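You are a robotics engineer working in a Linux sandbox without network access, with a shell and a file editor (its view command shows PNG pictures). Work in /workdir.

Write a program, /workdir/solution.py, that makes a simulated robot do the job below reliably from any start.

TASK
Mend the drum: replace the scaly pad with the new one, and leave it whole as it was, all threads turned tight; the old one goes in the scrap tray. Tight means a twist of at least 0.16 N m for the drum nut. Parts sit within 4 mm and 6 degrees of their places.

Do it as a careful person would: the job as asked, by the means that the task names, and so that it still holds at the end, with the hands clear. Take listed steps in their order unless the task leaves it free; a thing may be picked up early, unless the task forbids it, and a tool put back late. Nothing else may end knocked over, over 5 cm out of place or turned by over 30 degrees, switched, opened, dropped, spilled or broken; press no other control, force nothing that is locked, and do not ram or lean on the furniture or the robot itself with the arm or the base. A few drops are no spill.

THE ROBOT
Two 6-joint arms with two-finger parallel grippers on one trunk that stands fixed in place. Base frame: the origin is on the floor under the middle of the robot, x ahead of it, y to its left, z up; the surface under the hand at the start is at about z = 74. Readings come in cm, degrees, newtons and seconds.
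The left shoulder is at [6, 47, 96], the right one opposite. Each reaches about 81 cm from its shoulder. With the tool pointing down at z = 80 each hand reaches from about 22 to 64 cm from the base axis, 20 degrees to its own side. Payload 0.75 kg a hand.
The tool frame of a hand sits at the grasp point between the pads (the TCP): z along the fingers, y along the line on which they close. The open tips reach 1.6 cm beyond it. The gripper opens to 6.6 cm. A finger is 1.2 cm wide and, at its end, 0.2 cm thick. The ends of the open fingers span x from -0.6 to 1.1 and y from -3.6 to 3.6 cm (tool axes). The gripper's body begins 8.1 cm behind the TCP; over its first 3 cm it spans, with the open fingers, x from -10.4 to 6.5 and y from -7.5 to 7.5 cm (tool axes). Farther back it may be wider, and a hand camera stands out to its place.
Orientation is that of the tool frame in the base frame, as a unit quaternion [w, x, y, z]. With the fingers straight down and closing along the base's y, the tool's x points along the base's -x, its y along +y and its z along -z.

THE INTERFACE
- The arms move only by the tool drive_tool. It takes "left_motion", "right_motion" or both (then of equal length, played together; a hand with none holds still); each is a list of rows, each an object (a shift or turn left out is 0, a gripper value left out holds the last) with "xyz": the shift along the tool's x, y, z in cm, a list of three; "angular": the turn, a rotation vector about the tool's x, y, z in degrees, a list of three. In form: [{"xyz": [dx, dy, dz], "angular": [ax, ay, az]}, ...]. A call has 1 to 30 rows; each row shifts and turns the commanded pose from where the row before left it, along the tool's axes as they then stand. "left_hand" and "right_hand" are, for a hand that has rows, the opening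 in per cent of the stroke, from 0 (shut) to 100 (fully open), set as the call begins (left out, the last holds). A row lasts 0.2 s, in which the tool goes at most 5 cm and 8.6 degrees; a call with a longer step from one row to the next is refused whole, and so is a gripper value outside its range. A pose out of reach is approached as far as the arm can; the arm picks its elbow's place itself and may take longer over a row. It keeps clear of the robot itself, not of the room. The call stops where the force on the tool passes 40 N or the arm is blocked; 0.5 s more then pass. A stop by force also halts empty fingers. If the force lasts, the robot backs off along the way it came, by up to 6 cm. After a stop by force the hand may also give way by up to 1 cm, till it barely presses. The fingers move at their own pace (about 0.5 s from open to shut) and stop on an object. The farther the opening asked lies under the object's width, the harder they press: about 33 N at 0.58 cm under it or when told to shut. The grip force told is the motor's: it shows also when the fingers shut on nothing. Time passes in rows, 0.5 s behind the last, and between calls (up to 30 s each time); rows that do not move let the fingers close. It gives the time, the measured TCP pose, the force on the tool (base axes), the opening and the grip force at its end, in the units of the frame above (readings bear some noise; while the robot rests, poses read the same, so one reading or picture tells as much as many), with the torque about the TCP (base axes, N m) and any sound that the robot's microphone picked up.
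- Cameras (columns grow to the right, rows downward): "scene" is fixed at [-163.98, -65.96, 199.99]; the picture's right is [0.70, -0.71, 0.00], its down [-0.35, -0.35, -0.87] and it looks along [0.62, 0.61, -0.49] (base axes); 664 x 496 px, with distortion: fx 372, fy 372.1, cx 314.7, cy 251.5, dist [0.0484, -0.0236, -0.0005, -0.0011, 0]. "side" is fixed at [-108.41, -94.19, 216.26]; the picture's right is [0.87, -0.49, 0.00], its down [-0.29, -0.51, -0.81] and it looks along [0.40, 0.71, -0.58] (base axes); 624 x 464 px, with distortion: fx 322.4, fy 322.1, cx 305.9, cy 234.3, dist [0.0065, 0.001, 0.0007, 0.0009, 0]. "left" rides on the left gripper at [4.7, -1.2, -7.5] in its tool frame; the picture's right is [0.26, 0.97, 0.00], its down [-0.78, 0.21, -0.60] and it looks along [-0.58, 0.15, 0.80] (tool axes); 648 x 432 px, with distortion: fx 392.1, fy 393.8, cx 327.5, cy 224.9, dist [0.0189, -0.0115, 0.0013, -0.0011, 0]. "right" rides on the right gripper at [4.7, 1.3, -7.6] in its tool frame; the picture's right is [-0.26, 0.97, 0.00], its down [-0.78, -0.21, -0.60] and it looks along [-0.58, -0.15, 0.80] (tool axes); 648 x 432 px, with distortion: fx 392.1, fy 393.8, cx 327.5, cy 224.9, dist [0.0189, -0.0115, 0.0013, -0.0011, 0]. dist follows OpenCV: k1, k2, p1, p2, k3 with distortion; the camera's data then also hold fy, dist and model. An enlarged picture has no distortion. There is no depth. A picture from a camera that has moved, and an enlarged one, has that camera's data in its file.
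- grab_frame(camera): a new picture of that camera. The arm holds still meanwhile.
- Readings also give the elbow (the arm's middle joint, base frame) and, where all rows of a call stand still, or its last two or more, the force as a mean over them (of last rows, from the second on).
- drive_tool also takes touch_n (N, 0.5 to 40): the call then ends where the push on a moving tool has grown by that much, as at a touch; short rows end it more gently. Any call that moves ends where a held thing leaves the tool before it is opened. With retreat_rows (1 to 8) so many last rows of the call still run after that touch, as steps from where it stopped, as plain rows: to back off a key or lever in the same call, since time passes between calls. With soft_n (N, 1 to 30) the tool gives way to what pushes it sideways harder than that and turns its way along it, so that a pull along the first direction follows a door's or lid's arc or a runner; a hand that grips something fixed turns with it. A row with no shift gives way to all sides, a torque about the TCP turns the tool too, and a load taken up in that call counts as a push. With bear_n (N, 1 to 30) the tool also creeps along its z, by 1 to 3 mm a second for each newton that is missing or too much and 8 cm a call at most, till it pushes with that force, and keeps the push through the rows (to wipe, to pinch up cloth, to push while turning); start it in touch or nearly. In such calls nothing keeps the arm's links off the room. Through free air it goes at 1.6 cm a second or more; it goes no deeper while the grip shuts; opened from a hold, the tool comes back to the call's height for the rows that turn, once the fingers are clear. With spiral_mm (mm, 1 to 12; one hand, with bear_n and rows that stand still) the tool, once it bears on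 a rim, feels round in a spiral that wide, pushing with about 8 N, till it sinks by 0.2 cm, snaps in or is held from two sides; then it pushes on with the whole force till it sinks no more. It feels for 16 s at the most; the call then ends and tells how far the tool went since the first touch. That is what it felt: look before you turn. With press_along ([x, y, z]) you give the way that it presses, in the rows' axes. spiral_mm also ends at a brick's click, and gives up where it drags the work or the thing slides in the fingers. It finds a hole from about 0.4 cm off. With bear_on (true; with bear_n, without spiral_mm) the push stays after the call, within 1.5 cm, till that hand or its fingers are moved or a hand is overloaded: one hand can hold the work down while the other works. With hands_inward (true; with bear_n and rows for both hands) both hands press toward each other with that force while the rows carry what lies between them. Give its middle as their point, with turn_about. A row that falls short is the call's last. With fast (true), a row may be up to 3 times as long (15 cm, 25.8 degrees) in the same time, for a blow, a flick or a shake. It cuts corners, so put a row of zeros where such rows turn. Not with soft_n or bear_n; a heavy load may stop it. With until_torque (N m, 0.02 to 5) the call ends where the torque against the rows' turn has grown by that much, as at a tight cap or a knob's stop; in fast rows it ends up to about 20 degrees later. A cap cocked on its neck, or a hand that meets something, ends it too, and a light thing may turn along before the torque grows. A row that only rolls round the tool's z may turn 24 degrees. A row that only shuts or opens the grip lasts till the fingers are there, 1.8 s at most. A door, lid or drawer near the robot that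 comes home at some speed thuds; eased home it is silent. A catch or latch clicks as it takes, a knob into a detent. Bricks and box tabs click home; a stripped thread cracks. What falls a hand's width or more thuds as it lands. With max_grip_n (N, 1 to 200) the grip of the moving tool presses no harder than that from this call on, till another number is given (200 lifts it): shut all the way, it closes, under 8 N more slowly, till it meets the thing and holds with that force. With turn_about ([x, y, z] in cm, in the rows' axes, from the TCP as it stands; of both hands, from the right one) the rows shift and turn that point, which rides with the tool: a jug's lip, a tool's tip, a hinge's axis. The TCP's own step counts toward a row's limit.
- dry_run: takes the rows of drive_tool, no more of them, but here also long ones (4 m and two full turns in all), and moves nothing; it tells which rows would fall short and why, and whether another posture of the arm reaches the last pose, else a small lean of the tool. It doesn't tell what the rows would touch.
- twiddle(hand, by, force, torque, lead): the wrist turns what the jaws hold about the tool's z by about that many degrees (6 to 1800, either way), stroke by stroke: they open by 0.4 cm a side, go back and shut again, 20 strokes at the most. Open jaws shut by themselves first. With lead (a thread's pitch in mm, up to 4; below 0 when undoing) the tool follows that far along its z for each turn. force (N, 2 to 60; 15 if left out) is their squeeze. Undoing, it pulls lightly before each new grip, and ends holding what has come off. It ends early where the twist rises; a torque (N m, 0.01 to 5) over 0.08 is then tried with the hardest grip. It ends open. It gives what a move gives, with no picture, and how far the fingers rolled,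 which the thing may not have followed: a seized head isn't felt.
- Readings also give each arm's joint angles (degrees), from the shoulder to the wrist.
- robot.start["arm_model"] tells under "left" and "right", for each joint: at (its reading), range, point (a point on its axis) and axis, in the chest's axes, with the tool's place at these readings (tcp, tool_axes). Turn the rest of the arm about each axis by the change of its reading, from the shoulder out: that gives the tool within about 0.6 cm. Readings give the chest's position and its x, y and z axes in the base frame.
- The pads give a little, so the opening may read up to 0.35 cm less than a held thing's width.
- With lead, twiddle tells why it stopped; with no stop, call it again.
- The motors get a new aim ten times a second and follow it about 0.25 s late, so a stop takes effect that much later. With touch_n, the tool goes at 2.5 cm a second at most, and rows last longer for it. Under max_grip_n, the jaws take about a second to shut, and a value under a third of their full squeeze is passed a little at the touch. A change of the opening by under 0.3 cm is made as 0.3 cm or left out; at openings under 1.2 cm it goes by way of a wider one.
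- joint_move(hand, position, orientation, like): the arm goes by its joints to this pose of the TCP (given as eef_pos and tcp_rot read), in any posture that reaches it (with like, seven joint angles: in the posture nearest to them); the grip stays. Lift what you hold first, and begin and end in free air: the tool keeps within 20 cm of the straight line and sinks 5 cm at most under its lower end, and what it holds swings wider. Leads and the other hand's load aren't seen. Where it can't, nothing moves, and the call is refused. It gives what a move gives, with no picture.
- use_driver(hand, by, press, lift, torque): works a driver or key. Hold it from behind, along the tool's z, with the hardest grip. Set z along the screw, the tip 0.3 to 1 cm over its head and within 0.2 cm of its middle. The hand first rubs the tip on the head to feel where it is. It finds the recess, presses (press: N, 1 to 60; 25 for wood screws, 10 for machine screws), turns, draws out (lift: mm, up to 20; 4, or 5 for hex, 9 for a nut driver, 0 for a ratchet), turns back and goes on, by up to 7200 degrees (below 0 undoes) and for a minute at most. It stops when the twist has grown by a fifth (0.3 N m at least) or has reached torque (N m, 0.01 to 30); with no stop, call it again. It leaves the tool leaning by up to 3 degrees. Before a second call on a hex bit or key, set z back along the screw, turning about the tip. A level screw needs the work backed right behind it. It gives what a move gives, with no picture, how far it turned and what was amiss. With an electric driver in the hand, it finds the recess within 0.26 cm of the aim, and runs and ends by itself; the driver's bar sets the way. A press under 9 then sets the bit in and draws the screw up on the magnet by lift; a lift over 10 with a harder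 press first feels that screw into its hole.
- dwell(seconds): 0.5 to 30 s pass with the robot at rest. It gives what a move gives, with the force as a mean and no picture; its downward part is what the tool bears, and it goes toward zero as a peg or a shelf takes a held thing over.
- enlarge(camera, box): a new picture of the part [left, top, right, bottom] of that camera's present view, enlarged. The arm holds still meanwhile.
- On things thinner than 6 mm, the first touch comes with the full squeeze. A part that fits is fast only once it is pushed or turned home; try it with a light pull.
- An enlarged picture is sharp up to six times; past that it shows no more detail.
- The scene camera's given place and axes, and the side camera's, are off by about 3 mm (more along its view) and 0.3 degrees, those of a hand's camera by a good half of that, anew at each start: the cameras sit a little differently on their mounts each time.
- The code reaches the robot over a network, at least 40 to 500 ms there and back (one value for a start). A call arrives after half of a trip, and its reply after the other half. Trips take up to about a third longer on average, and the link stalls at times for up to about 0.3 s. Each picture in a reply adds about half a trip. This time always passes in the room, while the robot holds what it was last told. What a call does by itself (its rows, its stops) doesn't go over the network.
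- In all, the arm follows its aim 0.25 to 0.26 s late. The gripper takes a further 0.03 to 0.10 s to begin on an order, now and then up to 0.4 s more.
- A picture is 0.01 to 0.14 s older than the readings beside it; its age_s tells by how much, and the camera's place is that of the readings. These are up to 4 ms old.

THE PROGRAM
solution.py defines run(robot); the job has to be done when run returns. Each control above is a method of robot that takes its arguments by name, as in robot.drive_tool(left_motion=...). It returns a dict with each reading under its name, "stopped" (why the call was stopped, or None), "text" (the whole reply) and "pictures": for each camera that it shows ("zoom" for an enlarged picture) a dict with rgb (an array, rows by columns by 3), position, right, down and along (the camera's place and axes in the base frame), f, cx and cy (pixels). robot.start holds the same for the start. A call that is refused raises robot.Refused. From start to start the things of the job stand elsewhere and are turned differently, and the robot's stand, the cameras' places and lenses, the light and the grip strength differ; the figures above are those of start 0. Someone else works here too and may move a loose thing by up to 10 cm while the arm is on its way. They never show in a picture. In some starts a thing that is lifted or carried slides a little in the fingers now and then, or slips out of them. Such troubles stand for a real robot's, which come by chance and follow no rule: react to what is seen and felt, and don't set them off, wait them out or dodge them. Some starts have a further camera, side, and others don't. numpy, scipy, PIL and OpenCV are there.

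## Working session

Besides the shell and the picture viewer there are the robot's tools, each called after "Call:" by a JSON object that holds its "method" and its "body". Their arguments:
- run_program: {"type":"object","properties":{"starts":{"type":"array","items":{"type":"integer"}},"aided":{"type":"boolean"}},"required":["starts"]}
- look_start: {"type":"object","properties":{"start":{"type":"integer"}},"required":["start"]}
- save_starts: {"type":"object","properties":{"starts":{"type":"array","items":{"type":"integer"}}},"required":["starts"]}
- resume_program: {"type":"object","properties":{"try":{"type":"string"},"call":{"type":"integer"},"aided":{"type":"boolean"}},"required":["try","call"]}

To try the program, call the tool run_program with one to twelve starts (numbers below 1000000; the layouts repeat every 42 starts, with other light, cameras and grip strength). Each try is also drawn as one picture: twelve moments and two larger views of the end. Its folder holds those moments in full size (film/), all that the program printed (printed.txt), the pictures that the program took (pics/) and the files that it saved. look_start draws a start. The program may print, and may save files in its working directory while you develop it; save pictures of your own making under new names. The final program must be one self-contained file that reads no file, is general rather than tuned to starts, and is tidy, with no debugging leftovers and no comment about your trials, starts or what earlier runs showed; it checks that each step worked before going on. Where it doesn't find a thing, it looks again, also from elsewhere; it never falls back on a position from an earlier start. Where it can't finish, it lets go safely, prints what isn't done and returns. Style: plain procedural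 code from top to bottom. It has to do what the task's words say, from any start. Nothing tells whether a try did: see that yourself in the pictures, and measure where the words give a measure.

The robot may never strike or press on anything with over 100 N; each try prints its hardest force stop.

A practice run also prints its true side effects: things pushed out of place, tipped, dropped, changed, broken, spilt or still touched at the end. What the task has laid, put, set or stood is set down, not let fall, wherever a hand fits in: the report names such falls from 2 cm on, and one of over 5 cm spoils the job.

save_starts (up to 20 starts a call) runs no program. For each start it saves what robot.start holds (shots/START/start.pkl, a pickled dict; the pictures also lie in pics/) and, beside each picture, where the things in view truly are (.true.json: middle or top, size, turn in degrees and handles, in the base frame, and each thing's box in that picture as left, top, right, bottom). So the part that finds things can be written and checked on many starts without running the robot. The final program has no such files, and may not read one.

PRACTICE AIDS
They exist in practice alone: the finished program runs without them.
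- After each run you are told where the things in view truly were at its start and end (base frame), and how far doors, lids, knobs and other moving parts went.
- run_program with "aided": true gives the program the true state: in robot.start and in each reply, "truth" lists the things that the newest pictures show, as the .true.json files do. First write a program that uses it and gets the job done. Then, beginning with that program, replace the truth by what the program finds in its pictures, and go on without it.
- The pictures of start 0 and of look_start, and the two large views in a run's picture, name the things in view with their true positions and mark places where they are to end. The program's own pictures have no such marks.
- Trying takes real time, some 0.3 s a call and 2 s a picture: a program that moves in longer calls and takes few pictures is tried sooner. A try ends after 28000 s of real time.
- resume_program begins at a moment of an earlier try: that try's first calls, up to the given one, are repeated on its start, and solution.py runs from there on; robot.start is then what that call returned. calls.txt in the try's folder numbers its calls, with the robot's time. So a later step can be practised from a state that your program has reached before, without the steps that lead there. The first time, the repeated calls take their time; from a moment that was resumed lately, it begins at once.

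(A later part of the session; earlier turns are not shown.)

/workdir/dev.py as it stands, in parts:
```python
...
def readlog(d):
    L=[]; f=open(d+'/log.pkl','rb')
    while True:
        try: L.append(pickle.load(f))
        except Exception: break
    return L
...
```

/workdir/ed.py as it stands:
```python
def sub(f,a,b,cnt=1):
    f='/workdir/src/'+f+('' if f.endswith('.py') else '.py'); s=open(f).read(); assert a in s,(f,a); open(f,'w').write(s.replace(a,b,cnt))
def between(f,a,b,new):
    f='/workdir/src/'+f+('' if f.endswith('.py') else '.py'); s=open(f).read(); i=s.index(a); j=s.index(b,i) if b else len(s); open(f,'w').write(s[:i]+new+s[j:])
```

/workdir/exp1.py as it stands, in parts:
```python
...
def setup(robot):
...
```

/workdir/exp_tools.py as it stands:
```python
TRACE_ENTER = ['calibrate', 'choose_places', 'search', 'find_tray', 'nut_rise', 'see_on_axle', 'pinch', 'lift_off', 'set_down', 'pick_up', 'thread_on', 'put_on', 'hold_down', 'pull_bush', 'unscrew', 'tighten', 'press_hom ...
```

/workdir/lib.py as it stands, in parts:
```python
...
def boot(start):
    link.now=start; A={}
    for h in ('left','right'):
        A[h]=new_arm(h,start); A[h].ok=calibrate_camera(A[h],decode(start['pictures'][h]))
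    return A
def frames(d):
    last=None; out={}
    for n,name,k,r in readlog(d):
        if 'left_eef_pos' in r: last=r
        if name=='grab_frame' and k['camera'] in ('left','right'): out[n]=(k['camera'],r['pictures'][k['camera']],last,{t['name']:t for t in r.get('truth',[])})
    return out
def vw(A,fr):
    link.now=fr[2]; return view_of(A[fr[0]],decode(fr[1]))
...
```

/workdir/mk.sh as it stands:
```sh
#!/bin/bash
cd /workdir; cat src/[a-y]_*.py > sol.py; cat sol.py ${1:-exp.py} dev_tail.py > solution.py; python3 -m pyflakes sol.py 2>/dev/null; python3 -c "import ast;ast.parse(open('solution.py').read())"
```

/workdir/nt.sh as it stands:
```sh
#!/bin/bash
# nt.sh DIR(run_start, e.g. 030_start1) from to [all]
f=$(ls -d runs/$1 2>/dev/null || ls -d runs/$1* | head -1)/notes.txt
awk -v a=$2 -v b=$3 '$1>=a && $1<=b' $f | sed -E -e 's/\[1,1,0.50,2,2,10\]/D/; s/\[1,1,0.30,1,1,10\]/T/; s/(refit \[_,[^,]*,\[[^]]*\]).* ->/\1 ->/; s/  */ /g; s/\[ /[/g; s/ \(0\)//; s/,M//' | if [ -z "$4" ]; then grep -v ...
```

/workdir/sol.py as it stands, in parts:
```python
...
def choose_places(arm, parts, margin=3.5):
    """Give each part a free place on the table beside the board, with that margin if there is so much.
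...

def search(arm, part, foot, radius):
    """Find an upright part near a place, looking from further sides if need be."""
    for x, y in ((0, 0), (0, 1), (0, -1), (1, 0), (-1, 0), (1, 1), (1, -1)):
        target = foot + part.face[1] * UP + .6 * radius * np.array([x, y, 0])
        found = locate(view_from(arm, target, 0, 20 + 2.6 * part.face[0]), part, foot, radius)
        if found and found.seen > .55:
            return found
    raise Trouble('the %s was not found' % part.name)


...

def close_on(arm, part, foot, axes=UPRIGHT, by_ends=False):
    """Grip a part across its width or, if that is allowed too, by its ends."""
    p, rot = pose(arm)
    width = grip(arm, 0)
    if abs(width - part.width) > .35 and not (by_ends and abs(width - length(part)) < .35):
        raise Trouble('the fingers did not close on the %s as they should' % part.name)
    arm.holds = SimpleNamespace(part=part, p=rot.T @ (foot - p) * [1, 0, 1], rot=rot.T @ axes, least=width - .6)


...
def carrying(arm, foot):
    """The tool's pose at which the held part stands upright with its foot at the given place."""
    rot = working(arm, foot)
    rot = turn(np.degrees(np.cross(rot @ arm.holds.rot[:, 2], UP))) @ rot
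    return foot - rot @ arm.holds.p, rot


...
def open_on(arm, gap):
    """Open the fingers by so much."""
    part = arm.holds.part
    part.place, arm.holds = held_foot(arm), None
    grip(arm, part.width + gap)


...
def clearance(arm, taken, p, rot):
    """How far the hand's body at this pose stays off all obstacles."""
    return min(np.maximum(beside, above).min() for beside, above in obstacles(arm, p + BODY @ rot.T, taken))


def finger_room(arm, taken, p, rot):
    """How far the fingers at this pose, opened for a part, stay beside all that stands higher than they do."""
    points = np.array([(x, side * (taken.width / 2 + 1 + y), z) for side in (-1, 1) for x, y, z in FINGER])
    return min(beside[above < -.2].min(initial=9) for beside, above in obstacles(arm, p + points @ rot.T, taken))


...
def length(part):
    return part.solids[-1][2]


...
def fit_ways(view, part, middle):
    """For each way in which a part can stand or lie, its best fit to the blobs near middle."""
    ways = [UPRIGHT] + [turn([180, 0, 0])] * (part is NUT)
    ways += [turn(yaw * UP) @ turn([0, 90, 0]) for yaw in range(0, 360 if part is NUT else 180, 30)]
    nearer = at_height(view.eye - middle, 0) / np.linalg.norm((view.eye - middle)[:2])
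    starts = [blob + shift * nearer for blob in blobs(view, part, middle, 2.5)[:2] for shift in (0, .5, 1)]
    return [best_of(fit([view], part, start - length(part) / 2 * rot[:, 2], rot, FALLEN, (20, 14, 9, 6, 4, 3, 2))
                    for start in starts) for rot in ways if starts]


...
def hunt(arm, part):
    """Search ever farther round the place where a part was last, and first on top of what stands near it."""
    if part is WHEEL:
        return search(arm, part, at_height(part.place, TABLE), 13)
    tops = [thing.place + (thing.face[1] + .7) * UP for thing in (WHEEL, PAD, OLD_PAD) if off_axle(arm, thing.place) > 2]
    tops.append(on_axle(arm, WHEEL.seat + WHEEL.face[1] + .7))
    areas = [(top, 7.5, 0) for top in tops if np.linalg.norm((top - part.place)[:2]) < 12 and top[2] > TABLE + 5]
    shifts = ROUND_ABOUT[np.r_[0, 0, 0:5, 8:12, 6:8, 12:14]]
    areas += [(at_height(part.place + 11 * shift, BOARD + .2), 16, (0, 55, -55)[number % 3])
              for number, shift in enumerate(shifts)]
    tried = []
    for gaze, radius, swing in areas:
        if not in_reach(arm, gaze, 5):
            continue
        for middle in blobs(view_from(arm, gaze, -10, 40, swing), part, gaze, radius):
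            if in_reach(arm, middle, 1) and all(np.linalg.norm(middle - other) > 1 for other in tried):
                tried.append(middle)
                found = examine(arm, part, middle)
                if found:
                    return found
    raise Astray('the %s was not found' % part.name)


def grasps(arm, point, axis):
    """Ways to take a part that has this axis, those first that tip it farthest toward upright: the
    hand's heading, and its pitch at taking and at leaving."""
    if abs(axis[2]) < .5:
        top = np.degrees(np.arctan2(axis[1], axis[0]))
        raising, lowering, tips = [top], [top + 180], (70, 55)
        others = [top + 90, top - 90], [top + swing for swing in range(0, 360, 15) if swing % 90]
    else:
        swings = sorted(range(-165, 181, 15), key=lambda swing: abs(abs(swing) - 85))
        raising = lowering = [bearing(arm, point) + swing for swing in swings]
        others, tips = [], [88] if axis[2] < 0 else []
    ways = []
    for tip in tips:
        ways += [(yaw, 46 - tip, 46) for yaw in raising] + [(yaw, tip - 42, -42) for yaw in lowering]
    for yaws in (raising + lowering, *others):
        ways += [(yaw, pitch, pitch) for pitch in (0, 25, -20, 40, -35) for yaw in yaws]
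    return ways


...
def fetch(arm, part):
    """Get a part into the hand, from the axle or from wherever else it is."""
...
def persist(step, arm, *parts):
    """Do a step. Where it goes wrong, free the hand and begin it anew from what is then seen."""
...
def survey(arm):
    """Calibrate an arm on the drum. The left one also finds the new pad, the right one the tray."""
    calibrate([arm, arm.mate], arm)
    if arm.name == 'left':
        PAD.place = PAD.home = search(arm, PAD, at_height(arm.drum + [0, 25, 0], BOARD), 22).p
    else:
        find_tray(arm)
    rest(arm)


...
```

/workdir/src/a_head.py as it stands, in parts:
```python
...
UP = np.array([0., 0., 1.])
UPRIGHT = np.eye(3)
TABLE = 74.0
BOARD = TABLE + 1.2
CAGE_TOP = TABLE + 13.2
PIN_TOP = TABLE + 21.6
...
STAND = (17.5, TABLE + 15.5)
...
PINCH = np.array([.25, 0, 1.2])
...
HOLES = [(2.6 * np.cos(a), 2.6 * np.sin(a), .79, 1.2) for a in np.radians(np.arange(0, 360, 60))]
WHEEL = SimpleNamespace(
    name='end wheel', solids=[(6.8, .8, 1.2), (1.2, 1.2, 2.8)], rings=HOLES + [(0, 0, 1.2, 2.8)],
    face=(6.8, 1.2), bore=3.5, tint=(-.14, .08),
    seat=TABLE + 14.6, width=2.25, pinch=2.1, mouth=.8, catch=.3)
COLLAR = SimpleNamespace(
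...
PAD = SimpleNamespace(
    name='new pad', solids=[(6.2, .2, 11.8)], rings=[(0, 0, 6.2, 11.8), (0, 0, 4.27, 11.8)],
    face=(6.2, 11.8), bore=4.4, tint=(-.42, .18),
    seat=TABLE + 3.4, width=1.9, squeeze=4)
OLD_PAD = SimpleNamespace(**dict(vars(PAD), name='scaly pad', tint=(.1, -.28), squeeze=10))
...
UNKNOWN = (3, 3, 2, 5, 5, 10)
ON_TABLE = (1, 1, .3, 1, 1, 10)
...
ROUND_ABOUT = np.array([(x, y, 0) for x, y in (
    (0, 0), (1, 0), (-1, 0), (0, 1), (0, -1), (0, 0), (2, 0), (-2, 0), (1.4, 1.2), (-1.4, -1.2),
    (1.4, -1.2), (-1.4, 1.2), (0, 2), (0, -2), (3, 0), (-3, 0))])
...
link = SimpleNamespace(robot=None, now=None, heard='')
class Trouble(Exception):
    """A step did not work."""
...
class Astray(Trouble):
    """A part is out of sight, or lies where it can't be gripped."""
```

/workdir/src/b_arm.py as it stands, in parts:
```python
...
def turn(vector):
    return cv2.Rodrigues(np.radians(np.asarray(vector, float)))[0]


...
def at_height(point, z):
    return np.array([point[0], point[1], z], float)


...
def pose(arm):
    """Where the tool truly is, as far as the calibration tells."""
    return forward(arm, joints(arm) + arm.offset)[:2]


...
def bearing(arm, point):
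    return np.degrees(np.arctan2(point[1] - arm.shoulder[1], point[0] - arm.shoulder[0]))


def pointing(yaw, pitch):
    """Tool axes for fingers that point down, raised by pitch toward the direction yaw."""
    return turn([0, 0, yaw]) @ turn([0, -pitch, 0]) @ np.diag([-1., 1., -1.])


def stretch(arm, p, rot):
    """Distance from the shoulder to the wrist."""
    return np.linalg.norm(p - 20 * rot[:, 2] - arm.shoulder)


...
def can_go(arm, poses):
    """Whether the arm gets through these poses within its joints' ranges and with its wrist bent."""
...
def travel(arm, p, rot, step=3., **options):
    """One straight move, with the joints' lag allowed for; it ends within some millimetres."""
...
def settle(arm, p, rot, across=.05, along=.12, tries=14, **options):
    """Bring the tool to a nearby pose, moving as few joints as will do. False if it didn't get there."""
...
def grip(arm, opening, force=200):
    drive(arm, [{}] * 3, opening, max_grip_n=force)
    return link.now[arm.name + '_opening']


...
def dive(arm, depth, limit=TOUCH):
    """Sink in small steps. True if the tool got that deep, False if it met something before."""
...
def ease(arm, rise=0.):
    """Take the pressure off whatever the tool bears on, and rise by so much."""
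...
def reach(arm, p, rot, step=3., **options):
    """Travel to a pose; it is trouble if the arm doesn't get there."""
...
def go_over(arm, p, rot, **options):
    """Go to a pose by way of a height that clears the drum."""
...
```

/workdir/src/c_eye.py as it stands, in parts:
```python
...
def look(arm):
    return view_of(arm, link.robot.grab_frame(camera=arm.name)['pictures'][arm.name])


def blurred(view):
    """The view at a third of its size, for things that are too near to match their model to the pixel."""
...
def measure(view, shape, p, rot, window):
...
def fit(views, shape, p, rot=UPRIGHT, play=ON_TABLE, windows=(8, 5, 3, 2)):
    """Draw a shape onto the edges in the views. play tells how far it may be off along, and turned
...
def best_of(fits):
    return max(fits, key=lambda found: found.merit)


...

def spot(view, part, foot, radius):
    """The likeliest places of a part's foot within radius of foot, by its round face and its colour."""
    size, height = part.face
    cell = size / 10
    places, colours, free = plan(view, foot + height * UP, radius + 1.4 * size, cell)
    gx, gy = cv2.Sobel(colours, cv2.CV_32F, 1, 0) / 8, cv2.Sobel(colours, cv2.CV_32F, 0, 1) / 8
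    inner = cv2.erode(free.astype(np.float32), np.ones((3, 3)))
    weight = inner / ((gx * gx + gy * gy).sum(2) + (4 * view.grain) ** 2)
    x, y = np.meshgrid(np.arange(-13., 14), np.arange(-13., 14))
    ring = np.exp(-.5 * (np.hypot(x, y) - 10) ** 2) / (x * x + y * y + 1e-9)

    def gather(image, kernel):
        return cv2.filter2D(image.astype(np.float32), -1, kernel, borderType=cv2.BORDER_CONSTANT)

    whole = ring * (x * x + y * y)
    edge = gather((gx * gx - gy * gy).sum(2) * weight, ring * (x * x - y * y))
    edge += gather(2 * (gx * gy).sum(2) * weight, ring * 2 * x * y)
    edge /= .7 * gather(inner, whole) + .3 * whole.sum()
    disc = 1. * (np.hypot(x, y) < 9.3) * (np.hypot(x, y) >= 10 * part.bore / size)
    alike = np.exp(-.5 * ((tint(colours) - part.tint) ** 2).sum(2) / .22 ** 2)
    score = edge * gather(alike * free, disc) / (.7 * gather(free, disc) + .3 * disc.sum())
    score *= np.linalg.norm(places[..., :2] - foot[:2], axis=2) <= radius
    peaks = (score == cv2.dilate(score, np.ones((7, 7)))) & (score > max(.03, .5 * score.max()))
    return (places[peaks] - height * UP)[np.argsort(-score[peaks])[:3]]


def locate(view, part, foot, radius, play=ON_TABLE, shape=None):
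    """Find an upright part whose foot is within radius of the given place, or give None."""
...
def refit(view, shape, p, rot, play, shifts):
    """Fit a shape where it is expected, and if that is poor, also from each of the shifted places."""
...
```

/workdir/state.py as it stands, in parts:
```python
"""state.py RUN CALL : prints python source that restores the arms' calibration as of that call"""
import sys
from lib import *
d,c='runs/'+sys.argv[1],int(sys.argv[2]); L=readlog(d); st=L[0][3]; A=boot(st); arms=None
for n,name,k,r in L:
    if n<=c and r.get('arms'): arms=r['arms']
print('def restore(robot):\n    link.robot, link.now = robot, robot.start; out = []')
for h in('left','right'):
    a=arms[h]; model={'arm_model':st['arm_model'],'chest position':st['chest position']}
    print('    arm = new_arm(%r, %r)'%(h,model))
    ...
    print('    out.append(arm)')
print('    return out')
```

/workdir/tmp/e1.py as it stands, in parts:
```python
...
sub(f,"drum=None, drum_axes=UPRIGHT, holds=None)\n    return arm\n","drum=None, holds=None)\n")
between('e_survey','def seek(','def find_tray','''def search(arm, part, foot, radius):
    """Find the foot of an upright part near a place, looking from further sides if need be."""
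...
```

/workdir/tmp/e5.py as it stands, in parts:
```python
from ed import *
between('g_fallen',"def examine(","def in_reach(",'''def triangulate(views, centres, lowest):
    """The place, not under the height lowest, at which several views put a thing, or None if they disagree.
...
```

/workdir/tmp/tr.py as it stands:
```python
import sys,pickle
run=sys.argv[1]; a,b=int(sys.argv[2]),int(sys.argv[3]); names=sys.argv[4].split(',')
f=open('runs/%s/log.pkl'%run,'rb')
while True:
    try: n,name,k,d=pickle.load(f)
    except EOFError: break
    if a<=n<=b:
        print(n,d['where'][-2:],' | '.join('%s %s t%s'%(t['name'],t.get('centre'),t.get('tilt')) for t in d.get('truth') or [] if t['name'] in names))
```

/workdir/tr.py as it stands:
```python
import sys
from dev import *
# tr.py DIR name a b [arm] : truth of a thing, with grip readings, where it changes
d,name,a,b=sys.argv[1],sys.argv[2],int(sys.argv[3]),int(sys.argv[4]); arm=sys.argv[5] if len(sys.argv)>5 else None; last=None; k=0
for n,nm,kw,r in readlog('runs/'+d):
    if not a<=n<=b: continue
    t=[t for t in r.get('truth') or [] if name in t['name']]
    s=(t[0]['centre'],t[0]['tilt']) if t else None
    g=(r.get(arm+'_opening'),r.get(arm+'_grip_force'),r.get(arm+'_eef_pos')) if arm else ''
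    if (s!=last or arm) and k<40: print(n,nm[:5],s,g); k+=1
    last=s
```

View /workdir/tmp/m.png

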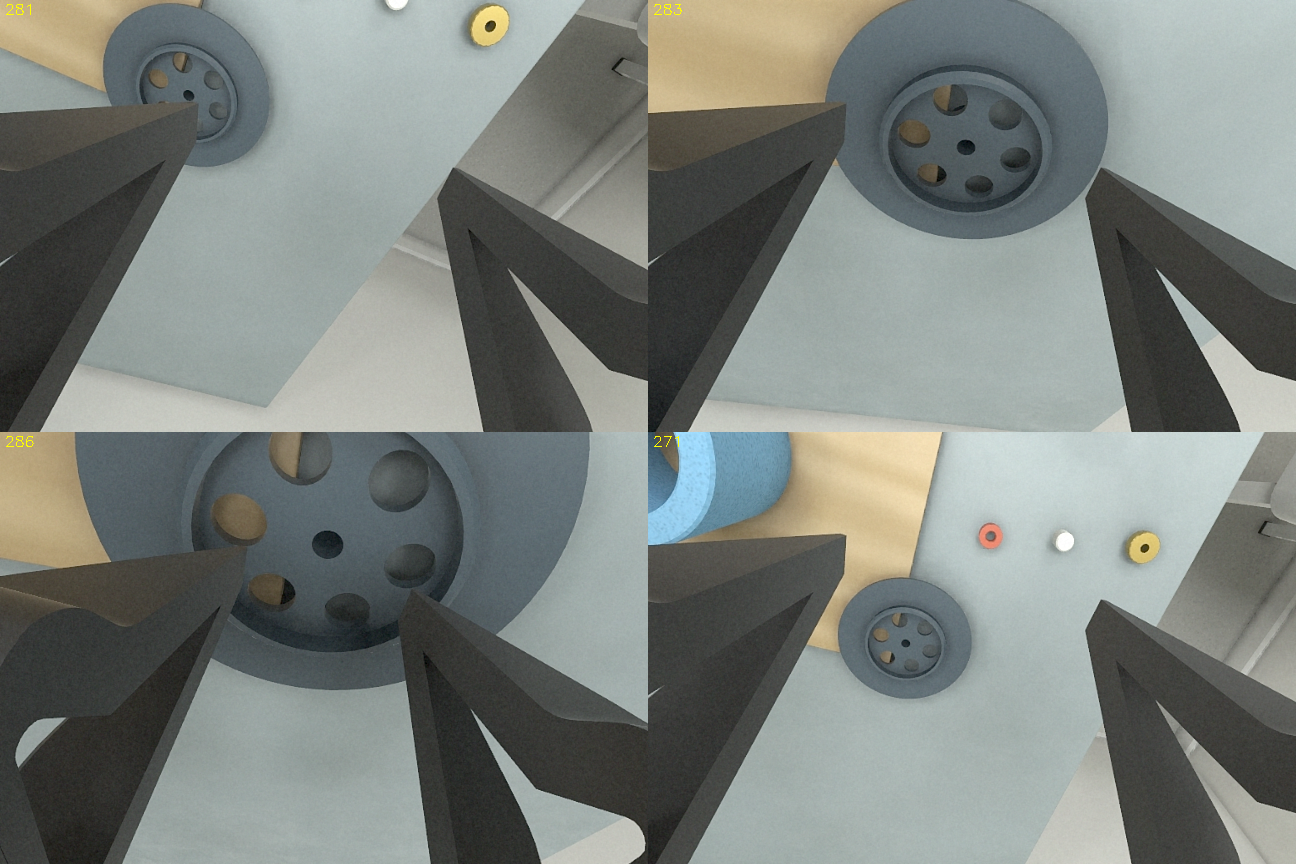

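```bash
cd /workdir && cat mkexp.py; echo ----; cat b5.py; echo ----; cat inj2.py; cat > tmp/spig.py <<'E'
from lib import *
L=readlog('runs/060_start108'); A=boot(L[0][3]); F=frames('runs/060_start108')
for n,name,k,r in L:
    if n in (281,283,286):
        A['left'].offset=r['arms']['left']['offset']; v=vw(A,F[n])
        f=locate(v,WHEEL,np.array([50.3,43.4,74.5]),3)
        print(n,f.p,f.support,f.merit)
        for z in (2.0,):
            print(' '.join('%.2f:%.2f'%(r_,np.mean((abs(d)<1)&(c>3))) for r_ in np.arange(3.4,4.4,.05) for d,c,_,_ in [measure(v,SimpleNamespace(solids=[(6.8,.8,1.2)],rings=[(0,0,r_,z)],screens=[]),f.p,f.rot,2)]))
E
python3 tmp/spig.py
```

```text
"""mkexp.py RUN CALL body.py : experiment that restores arms and parts as of that call"""
import sys,subprocess
from lib import *
run,c,body=sys.argv[1],int(sys.argv[2]),sys.argv[3]
src=subprocess.run(['python3','state.py',run,str(c)],capture_output=True,text=True).stdout
L=readlog('runs/'+run); T={}; first={}
for n,name,k,r in L:
    if n<=c:
        for t in r.get('truth') or []:
            if 'centre' in t: T[t['name']]=t; first.setdefault(t['name'],t)
ax=first['scaly pad']['centre']
s='def setup(robot):\n    left, right = restore(robot); left.mate, right.mate = right, left\n    worker = min((left, right), key=lambda arm: np.linalg.norm(arm.drum - arm.shoulder))\n'
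for v,p in (('WHEEL',WHEEL),('COLLAR',COLLAR),('NUT',NUT),('BUSH',BUSH),('PAD',PAD),('OLD_PAD',OLD_PAD)):
    t=T.get(p.name); pl=[t['centre'][0],t['centre'][1],t['foot_top_z'][0]] if t else [ax[0],ax[1],p.seat]
    s+='    %s.place = %s.home = np.array(%r, float); %s.fallen = %s.missed = False; %s.axes = UPRIGHT\n'%(v,v,pl,v,v,v)
s+='    return left, right, worker\n'
open('exp1.py','w').write(open('exp_tools.py').read()+src+s+open(body).read()); print(s)
print(subprocess.run(['./mk.sh','exp1.py'],capture_output=True,text=True))
----
def experiment(robot):
    global slide
    left, right, worker = setup(robot)
    def rel(arm):
        t = link.robot.truth['new pad']; p, R = pose(arm); c = np.array(t['centre'])
        fwd = R[:, 2] * [1, 1, 0]; fwd /= np.linalg.norm(fwd); side = np.cross(UP, fwd)
        return np.array([(c - p) @ fwd, (c - p) @ side, (c - p)[2]])
    def report(tag, arm, rel0):
        t = link.robot.truth['new pad']
        print(tag, rel(arm) - rel0, 't', t['tilt'], 'op %.2f' % (link.now['left_opening']), end=' | ')
    for force, how in TRIALS:
        see_pad(left, PAD)
        print('\nforce', force, how, 'pitch %.0f' % np.degrees(np.arccos(-usual_grip(left)[1][2, 2])), end=': ')
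        if not pinch_pad(left, PAD, True, force): continue
        rel0 = rel(left); arm = left
        raise_pad(left)
        offset, rot = arm.holds.level
        reach(arm, on_axle(arm, PAD_CARRY) + offset, rot, 2.)
        reach(arm, on_axle(arm, CAGE_TOP + 1.7) + offset, rot, 1.5)
        settle(arm, on_axle(arm, CAGE_TOP + .7) + offset, rot, .1, .3, 8)
        report('over', left, rel0)
        print('off', (np.array(link.robot.truth['new pad']['centre']) - link.robot.truth['drum cage']['centre'])[:2], end=' ')
        d = dive(arm, 2.); print('dive', d, '%.1f' % (held_foot(arm)[2] - CAGE_TOP), 'load %.1f' % load(arm), end=' ')
        grip(arm, *how); report('soft', left, rel0)
        ok = True
        for z in np.linspace(held_foot(arm)[2], PAD.seat + .6, 8)[1:]:
            ok = slide(arm, on_axle(arm, z) + offset, rot); print('%.1f' % load(arm), end=' ')
            if not ok: break
        if ok: dive(arm, 1.5)
        report('end', left, rel0); print('z', link.robot.truth['new pad']['centre'][2], end=' ')
        ease(arm); grip(arm, 0, 4)
        slide(arm, on_axle(arm, CAGE_TOP + 2) + offset, rot)
        raise_pad(arm); stand_pad(arm)
TRIALS = [(9, (1.6, 3))] * 4 + [(9, (1.5, 3))] * 3 + [(9, (1.6, 4))] * 2
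----
PLAN = []
_drive = drive
def drive(arm, rows, opening=None, **options):
    if not hasattr(link, 'rng'):
        link.rng = np.random.default_rng(int(link.robot.start['pictures']['scene']['rgb'].sum()) + SEED)
        PLAN.extend(link.rng.choice(CHOICE, COUNT, replace=False))
    for name in PLAN:
        part, phase = {'old': (OLD_PAD, 'stand_pad'), 'new': (PAD, 'slip_on'), 'bush': (BUSH, 'thread_on'), 'nut': (NUT, 'thread_on'), 'collar': (COLLAR, 'thread_on'), 'wheel': (WHEEL, 'thread_on'),
                       'bush1': (BUSH, 'set_down'), 'nut1': (NUT, 'set_down'), 'collar1': (COLLAR, 'set_down'), 'wheel1': (WHEEL, 'set_down')}[name]
        if arm.holds and arm.holds.part is part and phase in STACK and len(rows) > 7 and held_foot(arm)[2] > 95 and abs(pose(arm)[1][2] @ rows[3]['xyz']) < 1:
            PLAN.remove(name); k = int(link.rng.integers(1, len(rows) - 1)); M, H = arm.name + '_motion', arm.name + '_hand'
            link.robot.drive_tool(**{M: rows[:k]}); link.robot.drive_tool(**{M: rows[k:k + 3], H: 55.})
            link.now = link.robot.drive_tool(**{M: [{}] * 4, H: 0., 'max_grip_n': 200})
            t = link.robot.truth.get(part.name, {})
            print('INJECT', name, '%d/%d' % (k, len(rows)), 'call', link.robot.n, t.get('centre'), t.get('tilt')); note('INJECT', name)
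            rows = [{}]
            break
    return _drive(arm, rows, opening, **options)
281 [50.27 43.4  74.57] 0.8790322580645161 94
3.40:0.88 3.45:0.91 3.50:0.80 3.55:0.73 3.60:0.76 3.65:1.00 3.70:1.00 3.75:0.99 3.80:0.66 3.85:0.68 3.90:0.94 3.95:0.95 4.00:0.89 4.05:0.67 4.10:0.73 4.15:0.88 4.20:0.92 4.25:0.86 4.30:0.86 4.35:0.93 4.40:0.87
283 [50.38 43.33 74.61] 0.8154506437768241 147
3.40:0.77 3.45:0.74 3.50:0.69 3.55:0.64 3.60:0.56 3.65:0.96 3.70:1.00 3.75:0.69 3.80:0.54 3.85:0.57 3.90:0.73 3.95:0.91 4.00:0.77 4.05:0.68 4.10:0.66 4.15:0.68 4.20:0.80 4.25:0.76 4.30:0.68 4.35:0.71 4.40:0.70
286 [50.4  43.32 74.53] 0.6977611940298507 106
3.40:0.68 3.45:0.62 3.50:0.64 3.55:0.57 3.60:0.56 3.65:0.60 3.70:0.99 3.75:0.41 3.80:0.41 3.85:0.45 3.90:0.54 3.95:0.79 4.00:0.57 4.05:0.53 4.10:0.50 4.15:0.56 4.20:0.52 4.25:0.53 4.30:0.55 4.35:0.52 4.40:0.48
```

```bash
cd /workdir && cat > tmp/e2.py <<'E'
from ed import *
sub('a_head','''    name='end wheel', solids=[(6.8, .8, 1.2), (1.2, 1.2, 2.8)], rings=HOLES + [(0, 0, 1.2, 2.8)],
''','''    name='end wheel', solids=[(6.8, .8, 1.2), (1.2, 1.2, 2.8)],
    rings=HOLES + [(0, 0, 1.2, 2.8), (0, 0, 3.7, 0), (0, 0, 3.97, 0)] + [(x, y, radius, .8) for x, y, radius, _ in HOLES],
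''')
sub('a_head','''UPRIGHT = np.eye(3)
''','''UPRIGHT = np.eye(3)
UPTURNED = np.diag([1., -1., -1.])
''')
import glob
for f in glob.glob('src/*.py'):
    s=open(f).read(); open(f,'w').write(s.replace('turn([180, 0, 0])','UPTURNED'))
sub('e_survey','def search(arm, part, foot, radius):','def search(arm, part, foot, radius, play):')
sub('e_survey','part, foot, radius)\n','part, foot, radius, play)\n')
sub('j_job','BOARD), 22).p','BOARD), 22, ON_TABLE).p')
sub('g_fallen','''        return search(arm, part, at_height(part.place, TABLE), 13)
''','''        found = search(arm, part, at_height(part.place, TABLE), 22, UNKNOWN)
        return best_of([found, fit([look(arm)], part, found.p + 2 * found.rot[:, 2], found.rot @ UPTURNED, UNKNOWN)])
''')
sub('f_parts','''def close_on(arm, part, foot, axes=UPRIGHT, by_ends=False):
    """Grip a part across its width or, if that is allowed too, by its ends."""
    p, rot = pose(arm)
    width = grip(arm, 0)
    if abs(width - part.width) > .35 and not (by_ends and abs(width - length(part)) < .35):
''','''def close_on(arm, part, foot, axes=UPRIGHT, other_widths=()):
    """Grip a part across its width, or across one of the other widths that are given."""
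    p, rot = pose(arm)
    width = grip(arm, 0)
    if all(abs(width - due) > .35 for due in (part.width, *other_widths)):
''')
between('g_fallen','def grasps(',None,'''def grasps(arm, part, point, axis):
    """Ways to take a part that has this axis, those first that tip it farthest toward upright: the
    hand's heading, and its pitch at taking and at leaving."""
    if abs(axis[2]) < .5:
        top = np.degrees(np.arctan2(axis[1], axis[0]))
        raising, lowering, tips = [top], [top + 180], (70, 55)
        others = [top + 90, top - 90], [top + swing for swing in range(0, 360, 15) if swing % 90]
    else:
        swings = sorted(range(-165, 181, 15), key=lambda swing: abs(abs(swing) - 85))
        raising = lowering = [bearing(arm, point) + swing for swing in swings]
        others, tips = [], [88] if axis[2] < 0 else []
    if part is WHEEL and tips:
        return [(yaw, first, last) for first, last in ((-42, 72), (50, -60)) for yaw in raising]
    ways = []
    for tip in tips:
        ways += [(yaw, 46 - tip, 46) for yaw in raising] + [(yaw, tip - 42, -42) for yaw in lowering]
    for yaws in (raising + lowering, *others):
        ways += [(yaw, pitch, pitch) for pitch in (0, 25, -20, 40, -35) for yaw in yaws]
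    return ways


def taking(part, found, rot):
    """Where a tool with these axes pinches a part as it lies: an upturned wheel by the ring on its underside."""
    axis = found.rot[:, 2]
    if part is WHEEL and axis[2] < 0:
        return found.p + 3.83 * np.cross(axis, np.cross(rot[:, 1], axis)) - rot @ PINCH
    return found.p + axis * (part.pinch if axis[2] > .5 else length(part) / 2 - .15 * (axis[2] < -.5)) - rot @ PINCH


def leaving(part, found, rot):
    """Where a tool with these axes holds the part just over its free place, and where it goes after letting go.
    An upturned wheel is tipped past its edge, and sinks over as the fingers draw back from under it."""
    p = part.home + (1.5 + (part.pinch if found.rot[2, 2] > .5 else part.face[0])) * UP - rot @ PINCH
    if part is WHEEL and found.rot[2, 2] < 0:
        p, onward = p + 3.83 * rot[:, 1], at_height(rot[:, 2], 0)
        return [(p + 5 * onward, rot), (p - 7 * onward - 1.5 * UP, rot)]
    return [(p, rot), (p + 2.5 * UP, rot)]


def rescue_route(arm, part, found):
    """The hand's poses down to a part, and down to its free place and away."""
    def room(way):
        return min(.5, finger_room(arm, part, taking(part, found, pointing(*way[:2])), pointing(*way[:2])))

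    start = pose(arm)
    above = part.home + 11 * UP, pointing(bearing(arm, part.home), 0)
    for yaw, first, last in sorted(grasps(arm, part, found.p, found.rot[:, 2]), key=room, reverse=True):
        take = pointing(yaw, first)
        p, back = taking(part, found, take), -take[:, 2]
        to_part = [start, (at_height(p + 7 * back, start[0][2]), take), (p + 7 * back, take), (p + 2.5 * back, take), (p, take)]
        if min(min(clearance(arm, part, *step) - 1, finger_room(arm, part, *step) + .3) for step in to_part) < 0:
            continue
        for side in (90, -90, 50, -50):
            leave = pointing(bearing(arm, part.home) + side, last)
            to_home = [above, (above[0], leave)] + leaving(part, found, leave)
            if min(clearance(arm, part, *step) for step in to_home[2:]) > 1 and can_go(arm, to_part + to_part[::-1] + to_home):
                return to_part, to_home
    raise Astray('the %s lies where it cannot be gripped' % part.name)


def rescue(arm, part, found):
    """Bring a part that lies askew or in a tight spot to a free place, and tip it toward upright on the way."""
    choose_places(arm, [part], 8)
    nearest = min(np.linalg.norm((found.p - other)[:2]) for other in (arm.drum, PAD.place, OLD_PAD.place))
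    crowded = nearest < 20 or found.p[0] < STAND[0] + 8
    above = at_height(found.p, PIN_TOP + 4 if crowded else TABLE + 13)
    for pitch in sorted(range(-40, 61, 5), key=abs):
        rot = pointing(bearing(arm, found.p), pitch)
        if 27 < stretch(arm, above, rot) < 56:
            break
    go_over(arm, above, rot, opening=part.width + 2)
    to_part, to_home = rescue_route(arm, part, found)
    for p, rot in to_part[1:-1]:
        reach(arm, p, rot, 1.5)
    view = look(arm)
    found = refit(blurred(view), part, found.p, found.rot, ON_TABLE, .5 * ROUND_ABOUT[1:14])
    if found:
        found = refit(view, part, found.p, found.rot, ON_TABLE, []) or found
        settle(arm, taking(part, found, rot), rot, .1, .12, 8)
        if link.now['stopped']:
            raise Trouble('something is in the way beside the %s' % part.name)
        close_on(arm, part, found.p, UPRIGHT, [.3 if part is WHEEL else length(part)] if found.rot[2, 2] < .5 else [])
    for p, rot in to_part[2::-1]:
        reach(arm, p, rot, 1.5)
    if found:
        go_over(arm, *to_home[0])
        for p, rot in to_home[1:3]:
            reach(arm, p, rot, 1.5)
        dive(arm, 3.)
        ease(arm)
        open_on(arm, 2)
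        for p, rot in to_home[3:] + to_home[1::-1]:
            reach(arm, p, rot, 1.5)
''')
E
python3 tmp/e2.py; grep -n "by_ends" src/*.py; cat > b6.py <<'E'
def experiment(robot):
    left, right, worker = setup(robot)
    WHEEL.fallen = True; WHEEL.place = np.array([49.6, 55.9, 95.]); WHEEL.home = np.array([49.6, 55.8, 74.])
    OLD_PAD.home = np.array([41, -22.5, 75.6])
    persist(park, worker, WHEEL)
    print(link.robot.truth['end wheel'])
E
python3 mkexp.py 060_start108 269 b6.py | tail -8 | cut -c1-200; cat exp_tools.py | cut -c1-150
```

```text
    COLLAR.place = COLLAR.home = np.array([37.1, 48.5, 74.0], float); COLLAR.fallen = COLLAR.missed = False; COLLAR.axes = UPRIGHT
    NUT.place = NUT.home = np.array([33.9, 62.8, 74.0], float); NUT.fallen = NUT.missed = False; NUT.axes = UPRIGHT
    BUSH.place = BUSH.home = np.array([35.5, 55.1, 74.0], float); BUSH.fallen = BUSH.missed = False; BUSH.axes = UPRIGHT
    PAD.place = PAD.home = np.array([36.3, 24.4, 75.2], float); PAD.fallen = PAD.missed = False; PAD.axes = UPRIGHT
    OLD_PAD.place = OLD_PAD.home = np.array([41.4, 4.0, 77.4], float); OLD_PAD.fallen = OLD_PAD.missed = False; OLD_PAD.axes = UPRIGHT
    return left, right, worker

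CompletedProcess(args=['./mk.sh', 'exp1.py'], returncode=0, stdout='', stderr='')
TRACE_ENTER = ['calibrate', 'choose_places', 'search', 'find_tray', 'nut_rise', 'see_on_axle', 'pinch', 'lift_off', 'set_down', 'pick_up', 'thread_on'
```

Call:
{"method": "resume_program", "body": {"try": "060_start108", "call": 269, "aided": true}}

```text
start 108: the program ran to its end; ended at 623 s after 99 calls; force stops 0; side effects: none; picture: runs/061_start108/film.png
truly, at the start (base frame, cm): new pad middle [36.3, 24.4, 81.2], turned -46.0 degrees; end wheel middle [41.5, 4.0, 90.0], turned -90.0 degrees; thrust collar middle [41.5, 4.0, 91.9], turned -90.0 degrees; drum nut middle [41.5, 4.0, 93.1], turned -90.0 degrees; scaly pad middle [41.5, 4.0, 83.4], turned -90.0 degrees; scrap top [41.0, -22.5, 75.6], turned -90.0 degrees; drum cage middle [41.5, 4.0, 85.5], turned -90.0 degrees; scrap tray middle [41.0, -22.5, 76.9], turned -90.0 degrees; drum kit board middle [37.0, 4.0, 75.5], turned -90.0 degrees
truly, at the end (base frame, cm): new pad middle [36.3, 24.4, 81.2], turned -46.0 degrees; end wheel middle [48.2, 55.3, 75.4], turned 146.0 degrees; scaly pad middle [41.4, 4.0, 83.4], turned -87.0 degrees; scrap top [41.0, -22.5, 75.6], turned -90.0 degrees; scrap tray middle [41.0, -22.5, 76.9], turned -90.0 degrees
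{'name': 'end wheel', 'centre': [48.2, 55.3, 75.4], 'size': [13.3, 13.3, 2.8], 'yaw': 146.0, 'tilt': 0, 'foot_top_z': [74.0, 76.8]}
calls 99 clock 622.5 cpu 2
```

```bash
cd /workdir && ./nt.sh 061_start108 10 62 all | cut -c1-170; python3 tmp/tr.py 061_start108 18 45 "end wheel" | awk '{$2="";print}' | cut -c1-100
```

```text
 10 479.9 choose_places -> None (10) 
 10 479.9 > pick_up [left,end wheel]
 10 479.9 > hunt [left,end wheel]
 10 479.9 > search [left,end wheel,[49.6 55.9 74. ],22,[3,3,2,5,5,10]]
 11 482.9 travel [left,[39.71 50.93 101.76],3.00] -> True (1) miss [-0.08 -0.04 -0.12] [0.7 0.4 -0.3]
 12 482.9 locate [_,end wheel,[49.6 55.9 74. ],22,[3,3,2,5,5,10]] -> <[50.14 43.37 74.54] t[0.4 0.3] seen 0.71 sup 0.87> end wheel [49.6, 43.2, 75.4] t180
 12 482.9 search -> <[50.14 43.37 74.54] t[0.4 0.3] seen 0.71 sup 0.87> (2) 
 13 482.9 hunt -> <[50.16 43.37 76.49] t[-0.5 -0.2] seen 0.73 sup 0.89> (3) 
 13 482.9 > rescue [left,end wheel,<[50.16 43.37 76.49] t[-0.5 -0.2] seen 0.73 sup 0.89>]
 13 482.9 > choose_places [left,[end wheel],8]
 14 485.7 travel [left,[35.63 45.1 104.25],3.00] -> True (1) miss [0.13 0.03 0.26] [0.2 -0.7 0.2]
 16 488.2 travel [left,[33.85 57.31 104.25],3.00] -> True (1) miss [-0.16 -0.26 -0.46] [-0.5 0.6 -0.1]
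 18 490.3 travel [left,[35.38 51.3 104.25],3.00] -> True (1) miss [-0.06 0.18 0.26] [0.4 -0.2 -0.4]
 20 492.9 travel [left,[34.44 38.48 104.25],3.00] -> True (1) miss [-0.02 -0. -0.16] [0.3 0.3 0.5]
 22 496.7 travel [left,[30.82 63.31 104.25],3.00] -> True (1) miss [0.31 0.03 -0.19] [-1. -0.4 0.1]
 23 496.7 choose_places -> None (10) 
 24 500.3 travel [left,[50.16 43.37 102. ],3.00] -> True (1) miss [-0.21 -0.06 -0.38] [1.1 0.6 -0.3]
 25 502.2 travel [left,[50.16 43.37 87. ],3.00] -> True (1) miss [-0.04 0.03 0.23] [-0.2 0.3 0.1]
 26 506.0 travel [left,[53.51 37.4 87.23],1.50] -> True (1) miss [0.32 0.11 -0.14] [0.3 -0.2 0.3]
 27 507.8 travel [left,[53.51 37.4 82.39],1.50] -> True (1) miss [0.03 0.08 -0.02] [0.3 -0. -0.1]
 28 509.3 travel [left,[53.75 40.4 79.04],1.50] -> True (1) miss [-0.05 -0.11 0.06] [0. -0.1 -0.1]
 29 509.3 refit [_,end wheel,[50.16 43.37 76.49] -> <[50.47 43.31 76.69] t[-0. -0.2] seen 0.52 sup 0.92> end wheel [49.6, 43.2, 75.4] t180
 29 509.3 refit [_,end wheel,[50.47 43.31 76.69] -> <[50.47 43.32 76.69] t[-0.2 0.1] seen 0.53 sup 0.98> end wheel [49.6, 43.2, 75.4] t180
 31 513.2 settle [left,[54.2 42.02 77.4 ],0.10,0.12,8] -> True (2) miss [-0.02 -0.05 -0.08] [-0. 0.2 0.1]
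 32 514.9 grip [left,0] -> 0.40 (1) 32.80
 33 517.0 travel [left,[53.51 37.4 82.39],1.50] -> True (1) miss [0.24 -0.19 0.03] [-0.1 -0.1 -0. ]
 34 518.7 travel [left,[53.51 37.4 87.23],1.50] -> True (1) miss [-0. 0.02 0.13] [-0.1 -0.2 -0.1]
 35 522.5 travel [left,[50.11 43.4 87.23],1.50] -> True (1) miss [-0.14 -0.01 0.08] [0. 0.4 -0.1]
 36 524.4 travel [left,[49.97 43.39 102. ],3.00] -> True (1) miss [-0.16 0.04 -0.13] [-0.3 -0.2 0.4]
 37 526.3 travel [left,[49.6 55.8 102. ],3.00] -> True (1) miss [0.12 0.09 0.12] [-0.1 0.2 -0.4]
 38 528.4 travel [left,[49.6 55.8 85. ],3.00] -> True (1) miss [-0.02 -0.17 0.06] [-0. 0.1 -0. ]
 39 532.7 travel [left,[49.6 55.8 85. ],1.50] -> True (1) miss [0.29 0.11 -0.06] [-0.3 -0.4 -0.1]
 40 534.5 travel [left,[45.12 58.66 82.91],1.50] -> True (1) miss [-0.26 -0.12 0.12] [-0.1 0.1 0.2]
 62 563.6 dive [left,3.00] -> True (22) [43.69 59.05 79.87] load 1.2
18  'travel'] end wheel [49.6, 43.2, 75.4] t180
19  'choose_places'] end wheel [49.6, 43.2, 75.4] t180
20  'travel'] end wheel [49.6, 43.2, 75.4] t180
21  'choose_places'] end wheel [49.6, 43.2, 75.4] t180
22  'travel'] end wheel [49.6, 43.2, 75.4] t180
23  'choose_places'] end wheel [49.6, 43.2, 75.4] t180
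24  'travel'] end wheel [49.6, 43.2, 75.4] t180
25  'travel'] end wheel [49.6, 43.2, 75.4] t180
26  'travel'] end wheel [49.6, 43.2, 75.4] t180
27  'travel'] end wheel [49.6, 43.2, 75.4] t180
28  'travel'] end wheel [49.6, 43.2, 75.4] t180
29  'rescue'] end wheel [49.6, 43.2, 75.4] t180
30  'settle'] end wheel [49.6, 43.2, 75.4] t180
31  'settle'] end wheel [49.6, 43.2, 75.4] t180
32  'grip'] end wheel [49.5, 43.2, 75.6] t177
33  'travel'] end wheel [49.0, 38.3, 80.8] t176
34  'travel'] end wheel [48.7, 38.4, 85.7] t175
35  'travel'] end wheel [49.4, 39.2, 85.7] t139
36  'travel'] end wheel [49.1, 39.1, 100.3] t139
37  'travel'] end wheel [50.0, 51.7, 100.8] t136
38  'travel'] end wheel [50.0, 51.5, 83.8] t136
39  'travel'] end wheel [52.5, 58.2, 85.0] t66
40  'travel'] end wheel [47.5, 60.9, 83.1] t66
41  'dive'] end wheel [47.5, 60.9, 83.2] t66
42  'dive'] end wheel [47.5, 60.9, 83.2] t66
43  'dive'] end wheel [47.5, 60.9, 83.2] t66
44  'dive'] end wheel [47.5, 60.9, 83.1] t66
45  'dive'] end wheel [47.4, 61.0, 82.8] t66
```

```bash
cd /workdir && python3 tmp/tr.py 061_start108 56 68 "end wheel" | awk '{$2="";print}' | cut -c1-100; cat > b6.py <<'E'
def experiment(robot):
    left, right, worker = setup(robot); arm = worker
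    OLD_PAD.home = at_height(arm.drum + [-.5, -26.5, 0], 75.6)
    WHEEL.home = None; choose_places(arm, [WHEEL]); rng = np.random.default_rng(SEED)
    def T():
        t = link.robot.truth['end wheel']; return '%s t%s c%d' % (t['centre'], t['tilt'], link.robot.n)
    for i in range(COUNT):
        fetch(arm, WHEEL)
        s = rng.uniform(.35, 1); foot = at_height(arm.drum + s * (WHEEL.home - arm.drum), 99)
        p, rot = carrying(arm, foot)
        go_over(arm, p, rot)
        if rng.random() < .7: travel(arm, p, pointing(bearing(arm, p), rng.uniform(30, 55)), 3.)
        grip(arm, 5); WHEEL.place, WHEEL.fallen, arm.holds = foot, True, None
        grip(arm, 5); print('DROP at', np.round(foot), T(), end=' -> ')
        reach(arm, p, rot)
        persist(park, arm, WHEEL); print(T())
        if WHEEL.fallen: break
SEED, COUNT = 1, 7
E
grep -n "> park \[.*end wheel" runs/060_start10[0-3]/notes.txt | cut -c1-80;  python3 mkexp.py 060_start103 $(grep "> park \[.*end wheel" runs/060_start103/notes.txt | awk '{print $1}') b6.py | tail -1 | cut -c1-200
```

```text
56  'dive'] end wheel [46.6, 61.2, 80.6] t65
57  'dive'] end wheel [46.6, 61.2, 80.4] t65
58  'dive'] end wheel [46.6, 61.2, 80.3] t65
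59  'dive'] end wheel [46.6, 61.2, 80.3] t65
60  'dive'] end wheel [46.4, 61.1, 80.2] t62
61  'dive'] end wheel [46.4, 61.1, 80.1] t60
62  'dive'] end wheel [46.4, 61.0, 79.9] t56
63  'ease'] end wheel [46.4, 61.0, 79.9] t56
64  'ease'] end wheel [46.3, 61.0, 79.9] t56
65  'grip'] end wheel [49.8, 65.5, 75.4] t0
66  'travel'] end wheel [49.8, 65.5, 75.4] t0
67  'travel'] end wheel [49.8, 65.5, 75.4] t0
68  'travel'] end wheel [49.8, 65.5, 75.4] t0
runs/060_start100/notes.txt:264: 235  398.4 > park [right,end wheel]
runs/060_start101/notes.txt:263: 233  380.7 > park [right,end wheel]
runs/060_start102/notes.txt:262: 249  365.0 > park [left,end wheel]
runs/060_start103/notes.txt:264: 245  454.2 > park [left,end wheel]
CompletedProcess(args=['./mk.sh', 'exp1.py'], returncode=0, stdout='', stderr='')
```

```bash
cd /workdir && python3 - <<'E'
from ed import *
between('g_fallen','def leaving(','def rescue_route','''def leaving(part, found, rot):
    """Where a tool with these axes holds the part just over its free place, and where it goes after letting go.
    An upturned wheel is tipped past its edge, and rolls over to the side when it is let go."""
    p = part.home + (1.5 + (part.pinch if found.rot[2, 2] > .5 else part.face[0])) * UP - rot @ PINCH
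    if part is WHEEL and found.rot[2, 2] < 0:
        p = p + 7 * rot[:, 1]
        return [(p, rot), (p - 10 * at_height(rot[:, 2], 0) - 1.5 * UP, rot)]
    return [(p, rot), (p + 2.5 * UP, rot)]


''')
E
python3 mkexp.py 060_start103 245 b6.py | tail -1 | cut -c1-200
```

```text
CompletedProcess(args=['./mk.sh', 'exp1.py'], returncode=0, stdout='', stderr='')
```

Call:
{"method": "resume_program", "body": {"try": "060_start103", "call": 245, "aided": true}}

```text
start 103: the program ran to its end; ended at 1363 s after 539 calls; force stops 0; side effects: dr wheel was dropped, not set down; picture: runs/062_start103/film.png
truly, at the start (base frame, cm): new pad middle [36.6, 24.3, 81.2], turned 63.0 degrees; end wheel middle [41.5, 4.0, 90.0], turned -90.0 degrees; drum nut middle [41.5, 4.0, 93.1], turned -90.0 degrees; axle bush middle [41.5, 4.0, 95.0], turned -90.0 degrees; scaly pad middle [41.5, 4.0, 83.4], turned -90.0 degrees; scrap top [41.0, -22.5, 75.6], turned -90.0 degrees; drum cage middle [41.5, 4.0, 85.5], turned -90.0 degrees; drum kit board middle [37.0, 4.0, 75.5], turned -90.0 degrees; scrap tray middle [41.0, -22.5, 76.9], turned -90.0 degrees
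truly, at the end (base frame, cm): new pad middle [36.6, 24.3, 81.2], turned 62.0 degrees; end wheel middle [49.8, 55.9, 75.4], turned 80.0 degrees; drum nut middle [35.5, 61.9, 74.7], turned 82.0 degrees; axle bush middle [33.1, 53.8, 74.9], turned -25.0 degrees; scaly pad middle [41.5, 4.0, 83.4], turned -88.0 degrees; scrap top [41.0, -22.5, 75.6], turned -90.0 degrees; scrap tray middle [41.0, -22.5, 76.9], turned -90.0 degrees
DROP at [47. 39. 99.] [46.6, 38.9, 76.6] t0 c24 -> [49.5, 57.7, 75.4] t0 c61
DROP at [46. 28. 99.] [63.1, 32.4, 75.4] t180 c75 -> [49.8, 56.4, 75.4] t0 c160
DROP at [47. 33. 99.] [54.4, 28.1, 76.3] t14 c178 -> [50.6, 56.1, 75.4] t0 c258
DROP at [48. 36. 99.] [48.7, 35.9, 76.6] t0 c279 -> [48.5, 57.4, 75.4] t0 c317
DROP at [48. 49. 99.] [49.6, 51.5, 75.4] t0 c337 -> [48.2, 56.7, 75.4] t0 c381
DROP at [48. 50. 99.] [51.3, 52.2, 75.4] t0 c397 -> [48.5, 56.7, 75.4] t0 c434
DROP at [45. 28. 99.] [58.2, 25.7, 75.4] t180 c448 -> [49.8, 55.9, 75.4] t0 c539
calls 539 clock 1362.3 cpu 11
```

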